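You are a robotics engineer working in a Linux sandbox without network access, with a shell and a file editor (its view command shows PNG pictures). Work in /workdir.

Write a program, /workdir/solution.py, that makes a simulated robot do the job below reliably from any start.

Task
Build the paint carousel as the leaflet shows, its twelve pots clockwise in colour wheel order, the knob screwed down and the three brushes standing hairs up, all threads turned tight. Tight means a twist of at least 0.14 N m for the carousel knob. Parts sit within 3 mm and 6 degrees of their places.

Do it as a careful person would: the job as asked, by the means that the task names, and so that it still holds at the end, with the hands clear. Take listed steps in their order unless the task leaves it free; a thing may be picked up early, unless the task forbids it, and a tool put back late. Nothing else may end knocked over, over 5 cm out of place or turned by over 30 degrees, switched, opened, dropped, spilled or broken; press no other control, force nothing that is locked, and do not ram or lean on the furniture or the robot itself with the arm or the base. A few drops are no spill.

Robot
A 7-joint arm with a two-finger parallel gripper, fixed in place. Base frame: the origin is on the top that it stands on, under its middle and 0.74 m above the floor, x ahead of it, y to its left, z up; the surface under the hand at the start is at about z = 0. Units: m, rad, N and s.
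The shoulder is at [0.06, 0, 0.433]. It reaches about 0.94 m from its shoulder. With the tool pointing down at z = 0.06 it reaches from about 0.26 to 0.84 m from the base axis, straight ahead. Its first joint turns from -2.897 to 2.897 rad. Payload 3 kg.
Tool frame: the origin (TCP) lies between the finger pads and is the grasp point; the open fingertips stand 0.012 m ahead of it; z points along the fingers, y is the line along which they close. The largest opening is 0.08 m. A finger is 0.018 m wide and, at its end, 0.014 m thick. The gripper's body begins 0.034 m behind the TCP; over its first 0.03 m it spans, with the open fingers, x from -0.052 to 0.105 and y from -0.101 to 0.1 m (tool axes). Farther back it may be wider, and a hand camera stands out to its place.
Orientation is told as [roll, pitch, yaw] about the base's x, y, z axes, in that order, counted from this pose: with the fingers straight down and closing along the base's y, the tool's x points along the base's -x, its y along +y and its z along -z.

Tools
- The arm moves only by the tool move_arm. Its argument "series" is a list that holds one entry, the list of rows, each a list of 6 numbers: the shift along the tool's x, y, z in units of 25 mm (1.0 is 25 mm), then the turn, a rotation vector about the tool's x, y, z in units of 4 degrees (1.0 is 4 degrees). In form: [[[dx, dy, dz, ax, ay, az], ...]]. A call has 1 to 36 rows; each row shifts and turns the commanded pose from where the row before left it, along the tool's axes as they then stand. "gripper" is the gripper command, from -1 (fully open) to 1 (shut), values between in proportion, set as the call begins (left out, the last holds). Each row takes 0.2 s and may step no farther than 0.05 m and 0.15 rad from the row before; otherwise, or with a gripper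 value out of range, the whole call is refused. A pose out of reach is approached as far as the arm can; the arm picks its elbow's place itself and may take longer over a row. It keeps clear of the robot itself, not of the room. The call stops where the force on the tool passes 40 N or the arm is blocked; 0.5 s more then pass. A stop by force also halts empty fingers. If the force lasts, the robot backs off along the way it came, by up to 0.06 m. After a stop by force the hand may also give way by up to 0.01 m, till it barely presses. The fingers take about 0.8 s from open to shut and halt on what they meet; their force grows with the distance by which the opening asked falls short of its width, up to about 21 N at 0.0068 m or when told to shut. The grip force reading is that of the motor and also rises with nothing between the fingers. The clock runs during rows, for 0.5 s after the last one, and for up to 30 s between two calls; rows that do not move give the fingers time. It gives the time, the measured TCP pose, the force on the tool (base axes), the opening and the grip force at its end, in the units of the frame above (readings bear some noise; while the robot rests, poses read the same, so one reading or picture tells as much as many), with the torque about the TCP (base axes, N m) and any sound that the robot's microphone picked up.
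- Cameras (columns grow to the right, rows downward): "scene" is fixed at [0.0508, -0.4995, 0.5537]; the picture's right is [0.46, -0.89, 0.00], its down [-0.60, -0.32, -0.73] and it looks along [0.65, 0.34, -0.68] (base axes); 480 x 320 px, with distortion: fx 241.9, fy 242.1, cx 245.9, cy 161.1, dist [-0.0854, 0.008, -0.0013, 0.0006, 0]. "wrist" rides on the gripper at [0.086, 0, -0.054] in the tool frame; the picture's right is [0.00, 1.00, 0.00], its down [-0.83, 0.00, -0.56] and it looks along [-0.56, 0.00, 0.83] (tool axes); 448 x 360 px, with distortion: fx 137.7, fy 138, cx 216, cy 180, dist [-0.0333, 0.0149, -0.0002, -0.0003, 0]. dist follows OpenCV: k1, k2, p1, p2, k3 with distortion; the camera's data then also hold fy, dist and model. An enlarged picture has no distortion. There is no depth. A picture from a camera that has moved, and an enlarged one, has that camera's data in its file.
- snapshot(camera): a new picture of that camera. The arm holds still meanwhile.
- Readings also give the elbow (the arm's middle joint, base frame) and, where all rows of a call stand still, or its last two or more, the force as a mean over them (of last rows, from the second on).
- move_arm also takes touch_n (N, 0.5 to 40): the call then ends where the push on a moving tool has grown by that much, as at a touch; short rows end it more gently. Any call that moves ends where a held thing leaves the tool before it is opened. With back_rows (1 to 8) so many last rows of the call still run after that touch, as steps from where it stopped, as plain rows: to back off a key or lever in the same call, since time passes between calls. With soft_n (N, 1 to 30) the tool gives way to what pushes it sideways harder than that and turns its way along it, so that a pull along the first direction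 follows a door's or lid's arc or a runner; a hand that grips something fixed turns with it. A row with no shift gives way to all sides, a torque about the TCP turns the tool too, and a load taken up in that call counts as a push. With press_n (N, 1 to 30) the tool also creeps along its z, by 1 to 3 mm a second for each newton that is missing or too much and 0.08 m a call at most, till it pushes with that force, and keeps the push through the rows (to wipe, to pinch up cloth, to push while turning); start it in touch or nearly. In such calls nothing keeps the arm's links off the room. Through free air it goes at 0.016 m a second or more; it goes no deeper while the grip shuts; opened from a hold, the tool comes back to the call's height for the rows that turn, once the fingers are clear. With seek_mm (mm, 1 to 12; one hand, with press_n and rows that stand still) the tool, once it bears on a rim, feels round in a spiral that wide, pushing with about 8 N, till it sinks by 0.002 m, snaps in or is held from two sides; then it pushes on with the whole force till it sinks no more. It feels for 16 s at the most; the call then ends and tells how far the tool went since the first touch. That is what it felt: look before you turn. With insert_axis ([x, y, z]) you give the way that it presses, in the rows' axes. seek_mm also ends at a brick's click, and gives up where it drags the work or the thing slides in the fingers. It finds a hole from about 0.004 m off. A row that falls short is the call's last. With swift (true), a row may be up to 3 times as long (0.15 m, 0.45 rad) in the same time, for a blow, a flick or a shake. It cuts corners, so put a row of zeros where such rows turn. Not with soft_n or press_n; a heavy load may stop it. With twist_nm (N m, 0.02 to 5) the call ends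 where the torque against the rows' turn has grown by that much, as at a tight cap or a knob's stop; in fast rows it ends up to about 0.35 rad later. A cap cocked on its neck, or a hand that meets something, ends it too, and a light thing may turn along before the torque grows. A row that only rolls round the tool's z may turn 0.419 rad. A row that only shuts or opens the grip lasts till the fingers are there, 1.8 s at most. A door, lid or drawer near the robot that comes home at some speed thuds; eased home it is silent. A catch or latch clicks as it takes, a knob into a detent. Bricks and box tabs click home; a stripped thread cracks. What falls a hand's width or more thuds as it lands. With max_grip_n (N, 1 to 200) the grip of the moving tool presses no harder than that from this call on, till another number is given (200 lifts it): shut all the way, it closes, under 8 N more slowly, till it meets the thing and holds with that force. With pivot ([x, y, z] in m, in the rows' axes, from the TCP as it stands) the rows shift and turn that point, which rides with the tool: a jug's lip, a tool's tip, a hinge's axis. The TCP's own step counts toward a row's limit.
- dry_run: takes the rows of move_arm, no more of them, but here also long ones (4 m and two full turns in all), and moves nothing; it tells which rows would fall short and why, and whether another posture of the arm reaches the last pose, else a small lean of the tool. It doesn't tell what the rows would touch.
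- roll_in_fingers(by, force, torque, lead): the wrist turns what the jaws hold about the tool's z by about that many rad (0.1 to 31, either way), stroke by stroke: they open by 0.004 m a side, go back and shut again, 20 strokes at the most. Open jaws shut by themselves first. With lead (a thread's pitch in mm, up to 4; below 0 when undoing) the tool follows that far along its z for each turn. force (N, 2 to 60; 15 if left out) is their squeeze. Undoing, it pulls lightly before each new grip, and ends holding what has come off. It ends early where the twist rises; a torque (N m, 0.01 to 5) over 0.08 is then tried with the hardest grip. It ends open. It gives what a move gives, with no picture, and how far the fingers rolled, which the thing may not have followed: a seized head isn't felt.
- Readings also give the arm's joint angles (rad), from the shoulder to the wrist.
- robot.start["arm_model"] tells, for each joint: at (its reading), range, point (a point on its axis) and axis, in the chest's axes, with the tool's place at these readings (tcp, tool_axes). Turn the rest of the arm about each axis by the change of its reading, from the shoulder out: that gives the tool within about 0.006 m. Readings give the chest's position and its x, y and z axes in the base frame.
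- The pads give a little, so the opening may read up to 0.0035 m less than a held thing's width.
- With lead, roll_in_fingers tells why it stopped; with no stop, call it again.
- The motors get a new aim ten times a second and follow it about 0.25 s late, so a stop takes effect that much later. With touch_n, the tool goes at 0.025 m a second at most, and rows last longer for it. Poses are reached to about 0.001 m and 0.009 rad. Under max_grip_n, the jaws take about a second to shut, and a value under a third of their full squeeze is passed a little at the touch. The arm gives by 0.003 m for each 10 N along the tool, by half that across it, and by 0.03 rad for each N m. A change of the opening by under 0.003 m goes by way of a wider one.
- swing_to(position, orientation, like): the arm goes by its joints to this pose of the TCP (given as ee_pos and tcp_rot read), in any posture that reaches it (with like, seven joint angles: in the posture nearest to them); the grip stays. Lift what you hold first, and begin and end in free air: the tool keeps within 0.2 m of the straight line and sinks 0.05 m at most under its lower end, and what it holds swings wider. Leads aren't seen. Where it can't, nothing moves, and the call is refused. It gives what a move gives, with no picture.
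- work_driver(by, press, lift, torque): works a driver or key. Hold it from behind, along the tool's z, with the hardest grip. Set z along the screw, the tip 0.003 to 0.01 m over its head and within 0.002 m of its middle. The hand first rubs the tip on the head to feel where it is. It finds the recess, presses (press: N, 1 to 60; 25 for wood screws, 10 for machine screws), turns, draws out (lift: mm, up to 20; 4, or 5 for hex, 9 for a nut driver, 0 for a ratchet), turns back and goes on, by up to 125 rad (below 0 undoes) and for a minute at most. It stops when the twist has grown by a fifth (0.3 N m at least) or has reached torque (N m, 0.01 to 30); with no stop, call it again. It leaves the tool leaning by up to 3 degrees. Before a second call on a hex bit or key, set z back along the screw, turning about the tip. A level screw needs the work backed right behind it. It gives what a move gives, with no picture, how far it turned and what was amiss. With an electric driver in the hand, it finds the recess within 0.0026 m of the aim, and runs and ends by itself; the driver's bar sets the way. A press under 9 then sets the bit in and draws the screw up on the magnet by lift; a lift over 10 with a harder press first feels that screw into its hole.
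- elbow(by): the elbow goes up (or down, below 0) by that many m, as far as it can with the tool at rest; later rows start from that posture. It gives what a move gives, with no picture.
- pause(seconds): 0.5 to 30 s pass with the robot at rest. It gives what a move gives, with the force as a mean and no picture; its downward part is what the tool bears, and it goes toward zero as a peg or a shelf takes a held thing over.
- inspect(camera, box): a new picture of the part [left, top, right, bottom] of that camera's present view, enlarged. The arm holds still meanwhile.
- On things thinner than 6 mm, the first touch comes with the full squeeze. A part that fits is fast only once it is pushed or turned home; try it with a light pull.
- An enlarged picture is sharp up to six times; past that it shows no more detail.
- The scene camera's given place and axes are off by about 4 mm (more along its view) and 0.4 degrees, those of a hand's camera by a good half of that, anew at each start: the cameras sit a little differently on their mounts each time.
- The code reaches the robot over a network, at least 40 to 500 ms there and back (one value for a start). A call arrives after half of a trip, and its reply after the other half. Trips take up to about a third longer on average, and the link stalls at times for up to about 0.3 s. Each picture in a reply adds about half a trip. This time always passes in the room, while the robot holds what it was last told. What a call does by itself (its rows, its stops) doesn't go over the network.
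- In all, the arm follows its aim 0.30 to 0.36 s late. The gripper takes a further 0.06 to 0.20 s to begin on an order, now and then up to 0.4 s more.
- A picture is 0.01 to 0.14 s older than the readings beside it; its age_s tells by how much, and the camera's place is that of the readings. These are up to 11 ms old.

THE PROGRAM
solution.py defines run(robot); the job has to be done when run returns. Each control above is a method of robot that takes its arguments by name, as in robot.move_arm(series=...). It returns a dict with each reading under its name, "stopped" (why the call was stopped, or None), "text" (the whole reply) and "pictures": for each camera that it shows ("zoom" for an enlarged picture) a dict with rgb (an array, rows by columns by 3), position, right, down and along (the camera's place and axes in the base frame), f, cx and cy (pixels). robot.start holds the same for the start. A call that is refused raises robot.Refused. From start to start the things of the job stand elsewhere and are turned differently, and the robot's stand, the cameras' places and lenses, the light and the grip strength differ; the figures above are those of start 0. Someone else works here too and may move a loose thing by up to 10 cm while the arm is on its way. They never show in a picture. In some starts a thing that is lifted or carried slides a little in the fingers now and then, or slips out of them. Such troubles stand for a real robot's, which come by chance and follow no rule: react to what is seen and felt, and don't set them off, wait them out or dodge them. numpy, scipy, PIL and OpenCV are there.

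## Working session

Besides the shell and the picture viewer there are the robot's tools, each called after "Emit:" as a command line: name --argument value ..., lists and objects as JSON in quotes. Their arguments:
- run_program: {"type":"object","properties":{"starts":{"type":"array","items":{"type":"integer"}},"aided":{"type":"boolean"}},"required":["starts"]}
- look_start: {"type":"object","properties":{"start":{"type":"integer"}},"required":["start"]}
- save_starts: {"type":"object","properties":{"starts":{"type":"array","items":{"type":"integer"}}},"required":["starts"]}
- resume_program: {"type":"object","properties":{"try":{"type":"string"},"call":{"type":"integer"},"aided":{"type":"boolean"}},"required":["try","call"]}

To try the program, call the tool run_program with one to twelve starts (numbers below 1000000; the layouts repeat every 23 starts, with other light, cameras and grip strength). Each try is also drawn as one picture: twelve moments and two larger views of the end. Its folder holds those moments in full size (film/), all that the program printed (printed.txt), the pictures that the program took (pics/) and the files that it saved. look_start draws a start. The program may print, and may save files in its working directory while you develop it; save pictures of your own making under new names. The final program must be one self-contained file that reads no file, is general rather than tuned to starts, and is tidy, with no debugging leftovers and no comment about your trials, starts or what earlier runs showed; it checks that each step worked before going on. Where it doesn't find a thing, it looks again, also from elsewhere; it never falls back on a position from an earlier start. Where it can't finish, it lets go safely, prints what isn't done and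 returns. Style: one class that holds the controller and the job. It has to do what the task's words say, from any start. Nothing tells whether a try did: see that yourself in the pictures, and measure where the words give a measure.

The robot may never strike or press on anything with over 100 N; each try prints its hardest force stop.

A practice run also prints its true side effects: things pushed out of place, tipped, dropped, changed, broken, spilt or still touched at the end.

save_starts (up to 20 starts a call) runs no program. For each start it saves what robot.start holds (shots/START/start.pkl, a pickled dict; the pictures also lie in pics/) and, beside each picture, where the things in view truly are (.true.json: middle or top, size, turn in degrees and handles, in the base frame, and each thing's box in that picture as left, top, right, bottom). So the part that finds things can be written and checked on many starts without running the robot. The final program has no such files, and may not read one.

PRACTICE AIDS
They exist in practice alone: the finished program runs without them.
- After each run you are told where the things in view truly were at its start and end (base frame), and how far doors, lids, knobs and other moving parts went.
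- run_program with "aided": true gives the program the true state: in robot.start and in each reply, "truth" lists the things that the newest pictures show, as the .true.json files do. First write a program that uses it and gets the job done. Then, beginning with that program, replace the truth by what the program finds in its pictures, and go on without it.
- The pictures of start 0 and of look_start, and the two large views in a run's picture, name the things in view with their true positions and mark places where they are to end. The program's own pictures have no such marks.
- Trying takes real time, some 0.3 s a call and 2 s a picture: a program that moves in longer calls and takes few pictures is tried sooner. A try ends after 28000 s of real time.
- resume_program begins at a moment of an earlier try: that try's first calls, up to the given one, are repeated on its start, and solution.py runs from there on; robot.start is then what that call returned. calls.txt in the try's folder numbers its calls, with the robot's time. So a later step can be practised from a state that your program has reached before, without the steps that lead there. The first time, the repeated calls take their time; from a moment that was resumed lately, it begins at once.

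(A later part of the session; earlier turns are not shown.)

```bash
cd /workdir; ls; wc -l src/*; cat dev/build.sh
```

```text
dev
pics
runs
shots
solution.py
src
start0
view
   82 src/10_head.py
  133 src/20_geometry.py
   29 src/25_class.py
  101 src/27_arm.py
  166 src/30_sight.py
  335 src/40_measure.py
  233 src/50_move.py
  271 src/60_job.py
 1350 total
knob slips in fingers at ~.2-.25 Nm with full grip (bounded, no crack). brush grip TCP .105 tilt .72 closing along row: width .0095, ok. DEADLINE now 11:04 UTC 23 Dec
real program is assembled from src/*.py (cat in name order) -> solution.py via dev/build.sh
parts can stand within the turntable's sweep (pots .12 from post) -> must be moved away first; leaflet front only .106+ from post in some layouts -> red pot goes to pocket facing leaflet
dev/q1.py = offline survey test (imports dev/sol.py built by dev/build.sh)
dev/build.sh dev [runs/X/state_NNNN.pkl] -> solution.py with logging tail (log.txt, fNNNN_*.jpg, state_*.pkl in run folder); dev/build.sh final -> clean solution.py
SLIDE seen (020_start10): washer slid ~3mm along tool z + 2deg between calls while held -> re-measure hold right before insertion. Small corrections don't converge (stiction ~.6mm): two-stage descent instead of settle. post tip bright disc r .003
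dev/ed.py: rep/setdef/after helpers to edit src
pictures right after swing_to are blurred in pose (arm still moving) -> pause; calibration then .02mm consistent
#!/bin/sh
# usage: build.sh [final | dev [state.pkl]]
cd /workdir
cat src/*.py > dev/sol.py
case "$1" in
final) cp dev/sol.py solution.py;;
dev) python - "$2" <<'PY'
import sys,base64,zlib,re
t=open('/workdir/dev/tail.py').read()
if sys.argv[1]:
    n=int(re.search(r'state_(\d+)',sys.argv[1]).group(1))
    t=t.replace('#STATE_HERE','STATE=%r\nDEVOPT["call"]=%d'%(base64.b64encode(zlib.compress(open(sys.argv[1],'rb').read())),n))
open('/workdir/solution.py','w').write(open('/workdir/dev/sol.py').read()+t)
PY
;;
esac
```

```bash
cd /workdir; cat src/10_head.py src/20_geometry.py src/25_class.py src/27_arm.py
```

```text
"""Builds the paint carousel from its loose parts, as its leaflet shows.

The wrist camera maps the table and measures each part; a small planner picks
the hand's turn and lean for each grip so that hand and arm stay clear of
everything else.  A pose is [x, y, z, yaw, lean]: the jaws always close along a
level line, and a positive lean lifts the camera's side of the hand.
"""
from types import SimpleNamespace as Record

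import cv2
import numpy as np
from scipy.optimize import least_squares, linear_sum_assignment
from scipy.spatial.transform import Rotation

# ---------------------------------------------------------------- the parts

# Colours are ranges of hue, saturation and value, with the table scaled to TABLE_RGB.
WHEEL = {"red": ((-2, 5), (.45, 1), (100, 300)), "coral": ((13, 19), (.45, 1), (115, 340)),
         "orange": ((30, 38), (.5, 1), (120, 340)), "amber": ((45, 53), (.55, 1), (115, 320)),
         "yellow": ((57, 71), (.5, 1), (125, 350)), "lime": ((79, 86), (.55, 1), (115, 320)),
         "green": ((131, 141), (.5, 1), (75, 210)), "teal": ((172, 181), (.5, 1), (85, 260)),
         "blue": ((211, 219), (.5, 1), (110, 320)), "indigo": ((226, 243), (.28, 1), (45, 160)),
         "violet": ((263, 274), (.38, 1), (90, 270)), "magenta": ((321, 330), (.45, 1), (105, 300))}
TABLE_RGB = np.float32([85, 112, 90])

UPRIGHT = (0, .25, -.25, .45, -.45, .72, .85, 1.0)
LEANING = (.72, .85, .45, .25, 0, -.25, -.45)

# solids: (radius, bottom, top) over the underside; rest: the underside's height in store;
# face: (radius, height) of the disc seen from above; rims: (radius, height, visible share)
# of the circles that show as edges; grip: (radius, height) of the place where the jaws take
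# hold; free: the lift that takes it off what it stands on; leans: the hand's, best first.
SHAPES = {
    "foot": Record(solids=[(.075, 0, .014), (.045, 0, .022), (.005, 0, .147)], rest=0,
                   face=(.075, .012), colour=((175, 420), (0, .7), (0, 85)),
                   rims=[(.003, .147, "all"), (.005, .134, "all")]),
    "washer": Record(solids=[(.026, 0, .005)], rest=.012,
                     face=(.026, .005), colour=((37, 54), (.4, 1), (90, 400)),
                     rims=[(.0259, .0045, "far"), (.0259, .0005, "near")],
                     grip=(.026, .0065), free=.012, leans=LEANING),
    "turntable": Record(solids=[(.126, 0, .013), (.018, 0, .048)], rest=0,
                        face=(.126, .013), colour=((30, 56), (.25, .65), (85, 400)),
                        rims=[(.126, .013, "far"), (.018, .048, "all"), (.0057, .048, "all")],
                        grip=(.018, .036), free=.006, leans=LEANING),
    "pot": Record(solids=[(.017, 0, .046)], rest=0, face=(.017, .046), colour=None,
                  rims=[(.0167, .046, "far"), (.0163, (.004, .032), "sides"), (.016, 0, "near")],
                  grip=(.017, .038), free=.008, leans=UPRIGHT),
    "sleeve": Record(solids=[(.012, 0, .02)], rest=0,
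                     face=(.012, .02), colour=((0, 360), (0, .6), (0, 60)),
                     rims=[(.012, .02, "far"), (.012, (.002, .018), "sides"), (.012, 0, "near")],
                     grip=(.012, .016), free=.008, leans=LEANING),
    "block": Record(solids=[(.029, 0, .04)], rest=0,
                    face=(.029, .04), colour=((0, 360), (0, .2), (140, 400)),
                    rims=[(.02887, .04, "all"), (.029, (.004, .036), "sides")],
                    grip=(.029, .03), free=.008, leans=LEANING),
    "knob": Record(solids=[(.012, 0, .02)], rest=0,
                   face=(.012, .014), colour=((38, 58), (.55, 1), (60, 400)),
                   rims=[(.0118, .013, "far"), (.0118, (.002, .012), "sides"), (.0118, 0, "near")],
                   grip=(.012, .0155), free=.008, leans=UPRIGHT),
    "brush": Record(solids=[(.0065, 0, .15)], rest=.005,
                    face=(.006, .15), colour=((28, 55), (.2, .65), (110, 400)),
                    rims=[(.0058, .15, "all"), (.0048, 0, "near")],
                    grip=(.005, .1), free=.036, leans=(.72, .85, 1.0)),
}
RACK = Record(half=(.072, .026), top=.035, pitch=.048, colour=((8, 40), (.35, 1), (25, 135)))
LEAFLET = Record(width=.425, run=.155, top=.255, depth=.2)
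POST = Record(top=.147, shoulder=.134, lead_mm=1.25, tight=.14)
POCKETS = Record(ring=.1, radius=.0182, rim=.04, floor=.033)
BRUSH_HOLES = Record(ring=.0195, radius=.0068, rim=.135, floor=.1)
# Height of each part's underside on the finished post.
SEATS = {"washer": .022, "turntable": .027, "sleeve": .075, "block": .095, "knob": .136}

# ---------------------------------------------------------------- the robot

TOOL_DOWN = np.diag([-1., 1., -1.])
CAMERA = np.array([.086, 0, -.054])
CAMERA_AXES = np.array([[0, 1, 0], [-.8267, 0, -.5625], [-.5625, 0, .8267]])
WAIST = np.array([.06, 0.])
STAND = Record(low=(-.195, -.128, .072), high=(.147, .217, .101))
STAND_COLUMNS = [(.06, 0, .09, .1, .55), (-.02, 0, .1, .1, .2), (-.16, .17, .04, .1, 1.2),
                 (0, .03, .11, 0, .1)]
MIN_GAP = .003


# ---------------------------------------------------------------- geometry

def wrap(angle):
    return (angle + np.pi) % (2 * np.pi) - np.pi


def heading(angle):
    return np.stack([np.cos(angle), np.sin(angle)], -1)


def bearing(xy):
    """Direction of a place as seen from the arm's first joint."""
    return np.arctan2(xy[..., 1] - WAIST[1], xy[..., 0] - WAIST[0])


def tool_axes(yaw, lean):
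    """The tool's axes as columns; works on arrays too."""
    cy, sy, cl, sl = np.broadcast_arrays(np.cos(yaw), np.sin(yaw), np.cos(lean), np.sin(lean))
    rows = [[-cy * cl, -sy, -cy * sl], [-sy * cl, cy, -sy * sl], [sl, 0 * sl, -cl]]
    return np.stack([np.stack(row, -1) for row in rows], -2)


def circle(centre, radius, angles):
    return np.asarray(centre) + np.c_[radius * heading(angles), 0 * angles]


def box_skin(low, high, step=.012):
    """Points on the faces of a box."""
    grid = np.meshgrid(*[np.linspace(a, b, max(2, int(np.ceil((b - a) / step)) + 1))
                         for a, b in zip(low, high)])
    points = np.stack(grid, -1).reshape(-1, 3)
    return points[(np.isclose(points, low) | np.isclose(points, high)).any(1)]


def box_planes(centre, angle, half, bottom, top):
    """An upright box as rows (normal, offset); inside, normal . p - offset < 0."""
    planes = [[0, 0, 1, top], [0, 0, -1, -bottom]]
    for k in range(4):
        normal = heading(angle + k * np.pi / 2)
        planes.append([*normal, 0, normal @ centre + half[k % 2]])
    return np.array(planes, float)


def finger_points(opening):
    one = np.array([[x, opening / 2 + y, z] for z, thick in ((.012, .014), (0, .016), (-.011, .018),
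                                                            (-.022, .024), (-.034, .028))
                    for x in (-.0095, 0, .0095) for y in (0, thick)])
    return np.vstack([one, one * [1, -1, 1]])


def hand_points():
    """The skin of the hand without its fingers, in the tool frame."""
    body = box_skin((-.02, -.102, -.105), (.02, .102, -.034))
    body[:, 0] *= 1 + (-.034 - body[:, 2]) * 7.5
    camera = box_skin((-.0135,) * 3, (.0135,) * 3, .014) @ CAMERA_AXES + [.0925, 0, -.062]
    stalk = np.vstack([np.linspace([.033, y, -.084], [.078, y, -.063], 6) for y in (-.006, .006)])
    flange = [circle([0, 0, z], .046, np.arange(16) * np.pi / 8) for z in (-.103, -.125, -.15)]
    return np.vstack([body, camera, stalk, *flange,
                      box_skin((-.052, -.018, -.082), (-.03, .018, -.039)),
                      box_skin((-.032, -.092, -.142), (.032, -.04, -.1), .03),
                      box_skin((-.007, .04, -.127), (.007, .106, -.1), .03)])


HAND = hand_points()


# ---------------------------------------------------------------- pictures

def colour_match(hsv, colour):
    """How well each pixel fits the given hue, saturation and value ranges, 0 to 1."""
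    (h0, h1), (s0, s1), (v0, v1) = colour
    hue = np.abs((hsv[..., 0] - (h0 + h1) / 2 + 180) % 360 - 180) - (h1 - h0) / 2
    if s0 == 0:
        hue = np.minimum(hue, (hsv[..., 1] - .12) * 140)
    saturation = np.maximum(s0 - hsv[..., 1], hsv[..., 1] - s1)
    value = np.maximum(v0 - hsv[..., 2], hsv[..., 2] - v1)
    return (np.clip(1 - hue / 14, 0, 1) * np.clip(1 - saturation / .12, 0, 1)
            * np.clip(1 - value / 25, 0, 1)).astype(np.float32)


def disc_response(match, radius, cell):
    """High where a disc of this radius matches and the ring around it does not."""
    reach = int(np.ceil((radius * 1.1 + .011) / cell))
    distance = np.hypot(*np.mgrid[-reach:reach + 1, -reach:reach + 1]) * cell
    inside = distance <= radius - .001
    ring = (distance >= radius * 1.1 + .002) & (distance <= radius * 1.1 + .011)
    return cv2.filter2D(match, -1, np.float32(inside / inside.sum() - ring / ring.sum()))


def peaks(response, count, spacing):
    """The (column, row) of the highest separate peaks."""
    response, found = response.copy(), []
    for _ in range(count):
        found.append(cv2.minMaxLoc(response)[3])
        cv2.circle(response, found[-1], int(spacing), -1., -1)
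    return found


def outline(rims, eye):
    """Points and tangents of an upright part's edges that show from eye, in its own frame."""
    toward, away = np.arctan2(eye[1], eye[0]), np.hypot(eye[0], eye[1])
    points, tangents = [], []
    for radius, height, share in rims:
        half = np.arccos(min(1, radius / max(away, 1e-6)))
        if share in ("near", "sides") and half < .3:
            continue
        if share == "sides":
            points += [circle([0, 0, z], radius, toward + np.array([-half, half])) for z in np.linspace(*height, 12)]
            tangents.append(np.tile([0., 0, 1], (24, 1)))
            continue
        angles = toward + {"all": np.linspace(0, 2 * np.pi, 48, endpoint=False),
                           "far": np.linspace(half, 2 * np.pi - half, 36),
                           "near": np.linspace(-half, half, 24) * .85}[share]
        points.append(circle([0, 0, height], radius, angles))
        tangents.append(circle([0, 0, 0], 1, angles + np.pi / 2))
    return np.vstack(points), np.vstack(tangents)


def ring_outline(centres, radius):
    """Points and tangents of level circles about these centres."""
    angles = np.arange(32) * np.pi / 16
    return (np.vstack([circle(centre, radius, angles) for centre in centres]),
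            np.tile(circle([0, 0, 0], 1, angles + np.pi / 2), (len(centres), 1)))


def joined(*outlines):
    return tuple(np.vstack(column) for column in zip(*outlines))


def turn_z(angle):
    return Rotation.from_rotvec([0, 0, angle]).as_matrix()


class CarouselBuilder:
    """The controller and the job.  A step that fails raises RuntimeError."""

    def __init__(self, robot):
        self.robot = robot
        self.model = {key: np.array(value, float) for key, value in robot.start["arm_model"].items()}
        self.chest = np.array(robot.start["chest position"])
        self.optics = {key: robot.start["pictures"]["wrist"][key] for key in ("f", "cx", "cy")}
        self.lens = np.zeros(6)
        self.tint = self.rack = self.peg = self.held = self.wheel_angle = None
        self.gain = np.ones(3, np.float32)
        self.parts = {}
        for name in ("foot", "washer", "turntable", *WHEEL, "sleeve", "block", "knob",
                     "brush 1", "brush 2", "brush 3"):
            kind = "pot" if name in WHEEL else name.split()[0]
            shape = SHAPES[kind]
            self.parts[name] = Record(name=name, kind=kind, shape=shape, xy=None, z=shape.rest,
                                      colour=WHEEL.get(name, shape.colour), state="loose")
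        self.foot = self.parts["foot"]
        self.pots = [self.parts[name] for name in WHEEL]
        self.brushes = [part for part in self.parts.values() if part.kind == "brush"]
        self.read(robot.start)

    def loose(self):
        """The parts that lie about on the table."""
        return [part for part in self.parts.values()
                if part.state == "loose" and part.kind not in ("foot", "brush")]

    # ------------------------------------------------------------ the arm and what it must miss

    def forward(self, joints):
        """For rows of joint angles: the tool's place and axes, and each joint's point and axis."""
        model, count = self.model, len(joints)
        turn, shift = np.tile(np.eye(3), (count, 1, 1)), np.tile(self.chest, (count, 1))
        points, axes = [], []
        for k, (point, axis) in enumerate(zip(model["point"], model["axis"])):
            points.append(turn @ point + shift)
            axes.append(turn @ axis)
            turn = turn @ Rotation.from_rotvec(np.outer(joints[:, k] - model["at"][k], axis)).as_matrix()
            shift = points[-1] - turn @ point
        return turn @ model["tcp"] + shift, turn @ model["tool_axes"].T, np.stack(points, 1), np.stack(axes, 1)

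    def inverse(self, poses):
        """Joint angles with the elbow high, and whether they reach each pose."""
        goal, side = tool_axes(poses[:, 3], poses[:, 4]), bearing(poses)
        joints = np.tile([0, .4, 0, 2.0, 0, .7, 0], (len(poses), 1))
        joints[:, 0], joints[:, 6] = side, side - poses[:, 3]
        low, high = self.model["range"].T + [[.06], [-.06]]
        for step in range(45):
            tcp, tool, points, axes = self.forward(joints)
            twist = Rotation.from_matrix(goal @ tool.transpose(0, 2, 1)).as_rotvec()
            error = np.c_[poses[:, :3] - tcp, .3 * twist]
            jacobian = np.concatenate([np.cross(axes, tcp[:, None] - points), .3 * axes], 2)
            pull = np.array([0, 0, 1, 0, .02, 0, 0]) * (2e-3 if step < 33 else 0)
            normal = jacobian @ jacobian.transpose(0, 2, 1) + np.diag(pull + (2e-3 if step < 15 else 2e-4))
            change = np.linalg.solve(normal, jacobian @ error[..., None] - (pull * joints)[..., None])[..., 0]
            joints = np.clip(joints + np.clip(change, -.3, .3), low, high)
        return joints, np.linalg.norm(error, axis=1) < .001

    def obstacles(self, skip=()):
        """Upright cylinders (x, y, radius, bottom, top) and convex blocks (rows of planes)."""
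        cylinders = list(STAND_COLUMNS)
        for part in self.parts.values():
            if part.xy is not None and part.state != "held" and part.name not in skip:
                cylinders += [(*part.xy, r, part.z + z0, part.z + z1) for r, z0, z1 in part.shape.solids]
        if self.peg is not None and "washer" not in skip:
            cylinders.append((*self.peg, .016, 0, .019))
        low, high = np.array(STAND.low), np.array(STAND.high)
        blocks = [box_planes((low + high)[:2] / 2, 0, (high - low)[:2] / 2, low[2], high[2])]
        if self.rack and "rack" not in skip:
            blocks.append(box_planes(self.rack.xy, self.rack.angle, RACK.half, 0, RACK.top))
        sheet = self.leaflet
        slope = np.r_[-sheet.back * LEAFLET.top, LEAFLET.run] / np.hypot(LEAFLET.top, LEAFLET.run)
        stand = box_planes(sheet.middle + sheet.back * LEAFLET.depth / 2, np.arctan2(*sheet.back[::-1]),
                           (LEAFLET.depth / 2, sheet.half), 0, LEAFLET.top)
        blocks.append(np.vstack([stand, np.r_[slope, slope[:2] @ sheet.middle]]))
        return cylinders, blocks + [-wall[None] for wall in self.walls]

    def gaps(self, points, radii=0., skip=()):
        """For each row of points, its distance from each obstacle, up to 0.05."""
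        cylinders, blocks = self.obstacles(skip)
        points = points.astype(np.float32)
        radii = np.broadcast_to(np.float32(radii), points.shape[1:2])
        low, high = points.min(0) - radii[:, None] - .05, points.max(0) + radii[:, None] + .05
        result = np.full((len(points), len(cylinders) + len(blocks)), .05)
        for k, (x, y, radius, bottom, top) in enumerate(cylinders):
            near = ((low < [x + radius, y + radius, top]) & (high > [x - radius, y - radius, bottom])).all(1)
            if near.any():
                p = points[:, near]
                across = np.hypot(p[..., 0] - x, p[..., 1] - y) - radius
                along = np.maximum(bottom - p[..., 2], p[..., 2] - top)
                distance = np.where((across > 0) & (along > 0), np.hypot(across, along),
                                    np.maximum(across, along))
                result[:, k] = (distance - radii[near]).min(1)
        for k, planes in enumerate(blocks, len(cylinders)):
            distance = np.max([points @ plane[:3] - plane[3] for plane in np.float32(planes)], 0)
            result[:, k] = (distance - radii).min(1)
        return np.minimum(result, .05)

    def hand_gaps(self, tcp, tool, opening, load=None, skip=()):
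        """Distances of the hand, and of what it holds, from each obstacle and the table."""
        local = np.vstack([HAND, finger_points(opening)] + ([] if load is None else [load]))
        points = local @ tool.transpose(0, 2, 1) + tcp[:, None]
        return np.c_[self.gaps(points, skip=skip), points[:, :len(HAND), 2].min(1).clip(max=.05)]

    def pose_gaps(self, poses, opening, load=None, skip=()):
        return self.hand_gaps(poses[:, :3], tool_axes(poses[:, 3], poses[:, 4]), opening, load, skip)

    def arm_gaps(self, joints):
        """The least distance of forearm and wrist from any obstacle or the table."""
        _, _, points, axes = self.forward(joints)
        elbow, wrist, last, along, side = points[:, 3], points[:, 5], points[:, 6], axes[:, 4], axes[:, 5]
        last = last + axes[:, 6] * np.sum((wrist - last) * axes[:, 6], 1, keepdims=True)
        balls = [(elbow, .085), (wrist - .3 * along, .075), (wrist - .22 * along, .065), (wrist, .06),
                 (last, .052), (last + .04 * axes[:, 6], .05), (last - .045 * axes[:, 6], .052)]
        balls += [(wrist + sign * .075 * side - back * along, radius)
                  for sign in (-1, 1) for back, radius in ((0, .055), (.08, .045), (.15, .04))]
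        centres, radii = np.stack([ball[0] for ball in balls], 1), np.array([ball[1] for ball in balls])
        return np.minimum(self.gaps(centres, radii).min(1), (centres[..., 2] - radii).min(1))

    def load_points(self, part, hold):
        """The skin of a part in the tool frame, held as given."""
        skin = [circle([0, 0, z], radius, np.linspace(0, 2 * np.pi, int(8 + 500 * radius), endpoint=False))
                for radius, z0, z1 in part.shape.solids for z in np.linspace(z0, z1, int(2 + 40 * (z1 - z0)))]
        return (np.vstack(skin) - hold.offset) @ tool_axes(0., hold.lean)

    def load(self):
        return self.load_points(self.held, self.hold) if self.held else None
```

```bash
cd /workdir; cat src/30_sight.py
```

```text
    # ------------------------------------------------------------ seeing

    def make_view(self, picture):
        """A picture with its colours set by the table's, and what the hand hides in it."""
        rgb = picture["rgb"].astype(np.float32) + 1
        self.balance(rgb)
        axes = np.array([picture["right"], picture["down"], picture["along"]])
        view = Record(rgb=cv2.GaussianBlur(rgb * self.gain, (0, 0), .8), f=picture["f"],
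                      centre=np.array([picture["cx"], picture["cy"]]),
                      position=np.array(picture["position"]),
                      axes=Rotation.from_matrix(axes).as_matrix())
        view.clear = np.zeros(rgb.shape[:2], np.uint8)
        view.clear[2:-2, 2:-2] = 1
        view.clear[np.arange(len(rgb)) > view.centre[1] + .72 * view.f] = 0
        tool = view.axes.T @ CAMERA_AXES
        fingers = (finger_points(self.opening) - CAMERA) @ tool.T + view.position
        for finger in np.split(fingers, 2):
            self.hide(view, finger, .003 if self.lens.any() else .007)
        return view

    def balance(self, rgb):
        """Follows the camera's exposure and cast by the colour of the green table."""
        pixels = rgb[::4, ::4].reshape(-1, 3)
        pixels = pixels[(pixels[:, 1] > 25) & (pixels.max(1) < 250)]
        tint = np.log(pixels[:, [0, 2]] / pixels[:, 1:2])
        if self.tint is None:
            green = tint[(tint[:, 0] < -.08) & (tint[:, 1] < 0) & (tint[:, 0] > -.7)]
            self.tint = np.median(green, 0)
        guess = self.tint
        for _ in range(3):
            table = np.linalg.norm(tint - guess, axis=1) < .1
            if table.sum() < rgb.size / 48 * .04:
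                return
            guess = np.median(tint[table], 0)
        if np.linalg.norm(guess - self.tint) < .15:
            self.gain = TABLE_RGB / np.median(pixels[table], 0)

    def hide(self, view, points, margin=0.):
        """Marks the outline of these points as hidden in a view."""
        eye, axes = self.eye(view)
        depth = (points - eye) @ axes[2]
        if depth.min() > .005:
            hull = cv2.convexHull(np.int32(np.clip(self.project(view, points), -5000, 5000)))
            cv2.fillConvexPoly(view.clear, hull, 0)
            cv2.polylines(view.clear, [hull], True, 0, 1 + int(2 * margin * view.f / depth.mean()))

    def eye(self, view, lens=None):
        """A view's true place and axes, given the camera's offset on its mount."""
        lens = self.lens if lens is None else lens
        return (view.position + lens[:3] @ view.axes,
                Rotation.from_rotvec(lens[3:]).as_matrix() @ view.axes)

    def project(self, view, points, lens=None):
        eye, axes = self.eye(view, lens)
        local = (points - eye) @ axes.T
        return local[..., :2] / np.maximum(local[..., 2:], 1e-3) * view.f + view.centre

    def chart(self, views, height, low, high, cell):
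        """The views laid together on a level plane, as hue, saturation and value."""
        size = tuple(int(n) for n in np.ceil((np.asarray(high) - low) / cell))
        x, y = np.meshgrid(*[np.float32(low[k] + cell * np.arange(size[k])) for k in (0, 1)])
        total, weights = np.zeros(x.shape + (3,), np.float32), np.zeros_like(x)
        for view in views:
            eye, axes = self.eye(view)
            pinhole = np.array([[view.f, 0, view.centre[0]], [0, view.f, view.centre[1]], [0, 0, 1]])
            plane = axes @ np.c_[[cell, 0, 0], [0, cell, 0], np.r_[low, height] - eye]
            laid = cv2.warpPerspective(np.dstack([view.rgb, np.float32(view.clear)]), pinhole @ plane,
                                       size, flags=cv2.INTER_LINEAR | cv2.WARP_INVERSE_MAP)
            dx, dy, dz = x - eye[0], y - eye[1], height - eye[2]
            ahead = dx * axes[2, 0] + dy * axes[2, 1] + dz * axes[2, 2] > 0
            weight = np.float32((laid[..., 3] > .99) * ahead * (view.f / (dx**2 + dy**2 + dz**2))**2)
            total += laid[..., :3] * weight[..., None]
            weights += weight
        seen = weights > 0
        rgb = np.where(seen[..., None], total / np.maximum(weights, 1e-6)[..., None], TABLE_RGB)
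        return Record(hsv=cv2.cvtColor(rgb, cv2.COLOR_RGB2HSV), seen=seen, xy=np.dstack([x, y]))

    def map_room(self, views):
        """Finds the table's edges and the leaflet, and with them the walls."""
        chart = self.chart(views, 0, (-.7, -1.2), (1.3, 1.2), .004)
        green = colour_match(chart.hsv, ((105, 160), (.2, .55), (45, 200))) * chart.seen > .5
        green = cv2.morphologyEx(np.uint8(green), cv2.MORPH_OPEN, np.ones((7, 7)))
        _, labels, stats, _ = cv2.connectedComponentsWithStats(green)
        points = chart.xy[labels == 1 + np.argmax(stats[1:, cv2.CC_STAT_AREA])]
        centre, size, angle = cv2.minAreaRect(points)
        self.table = box_planes(np.array(centre), np.radians(angle), np.array(size) / 2, 0, 0)[2:]
        self.bounds = points.min(0) - .02, points.max(0) + .02
        paper = colour_match(chart.hsv, ((0, 360), (0, .17), (125, 400))) * self.on_table(chart.xy, .02)
        paper = cv2.morphologyEx(np.uint8(paper > .5), cv2.MORPH_CLOSE, np.ones((5, 5)))
        paper = cv2.morphologyEx(paper, cv2.MORPH_OPEN, np.ones((3, 3)))
        _, labels, stats, _ = cv2.connectedComponentsWithStats(paper)
        sheet = chart.xy[labels == 1 + np.argmax(stats[1:, cv2.CC_STAT_AREA])]
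        long_sides = self.table[int(size[0] > size[1])::2]
        rear = min(long_sides, key=lambda edge: edge[3] - edge[:2] @ sheet.mean(0))
        back, along = rear[:2], np.array([-rear[1], rear[0]])
        depth = sheet @ back
        front = np.percentile(depth, .5)
        ends = np.percentile(sheet[depth < front + .03] @ along, [.5, 99.5])
        self.leaflet = Record(middle=back * front + along * ends.mean(), back=back, along=along,
                              half=(LEAFLET.width + abs(LEAFLET.width - np.ptp(ends))) / 2)
        self.walls = [np.r_[back, 0, front + LEAFLET.depth]]

    def on_table(self, xy, margin=0.):
        return (xy @ self.table[:, :2].T - self.table[:, 3] < -margin).all(-1)

    def open_ground(self, xy):
        """Where on the table a loose thing can be."""
        offset = xy - self.leaflet.middle
        behind = ((offset @ self.leaflet.back > -.005)
                  & (np.abs(offset @ self.leaflet.along) < self.leaflet.half))
        under = ((xy > np.add(STAND.low[:2], .003)) & (xy < np.subtract(STAND.high[:2], .003))).all(-1)
        return self.on_table(xy, .005) & ~behind & ~under

    def find_rack(self, views):
        """The brush rack's middle and direction; returns how well it shows."""
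        cell = .003
        chart = self.chart(views, RACK.top, *self.bounds, cell)
        match = colour_match(chart.hsv, RACK.colour)
        ground, best = self.open_ground(chart.xy), (0,)
        grid = np.stack(np.meshgrid(*[np.arange(-32, 33) * cell] * 2), -1)
        for angle in np.radians(np.arange(0, 180, 4)):
            local = np.abs(grid @ np.c_[heading(angle), heading(angle + np.pi / 2)])
            inside = (local < [.066, .017]).all(-1)
            around = (local < [.088, .042]).all(-1) & (local > [.072, .027]).any(-1)
            kernel = np.float32(inside / inside.sum() - around / around.sum())
            _, score, _, (i, j) = cv2.minMaxLoc(cv2.filter2D(match, -1, kernel) * ground)
            if score > best[0]:
                best = score, chart.xy[j, i].astype(float), angle
        if best[0] > .4:
            self.rack = Record(xy=best[1], angle=best[2])
        return best[0]

    def find_parts(self, views, parts, bounds=None):
        """Shares the discs seen in these views out among the given parts.

        Returns {name: (xy, score)} for those that show well enough.
        """
        if not parts:
            return {}
        cell, charts, responses = .002, {}, []
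        for part in parts:
            radius, height = part.shape.face
            height += part.shape.rest
            if height not in charts:
                charts[height] = self.chart(views, height, *(bounds or self.bounds), cell)
            chart = charts[height]
            responses.append(disc_response(colour_match(chart.hsv, part.colour), radius, cell))
        ground = self.open_ground(chart.xy)
        if self.rack:
            rack = box_planes(self.rack.xy, self.rack.angle, RACK.half, 0, 0)[2:]
            ground &= (chart.xy @ rack[:, :2].T - rack[:, 3]).max(-1) > .004
        for other in self.parts.values():
            if (other.xy is not None and other.state != "held" and not any(other is p for p in parts)
                    and (other.state == "loose" or parts[0].kind != "foot")):
                ground &= np.linalg.norm(chart.xy - other.xy, axis=-1) > other.shape.face[0] + .005
        responses = np.array(responses) * ground
        spots = peaks(responses.max(0), len(parts) + 8, .034 / cell)
        spots = [(slice(max(j - 5, 0), j + 6), slice(max(i - 5, 0), i + 6)) for i, j in spots]
        scores = np.array([[response[spot].max() for spot in spots] for response in responses])
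        found = {}
        for k, n in zip(*linear_sum_assignment(-scores)):
            if scores[k, n] > .25:
                best = np.argmax(responses[k][spots[n]])
                found[parts[k].name] = chart.xy[spots[n]].reshape(-1, 2)[best].astype(float), scores[k, n]
        return found
```

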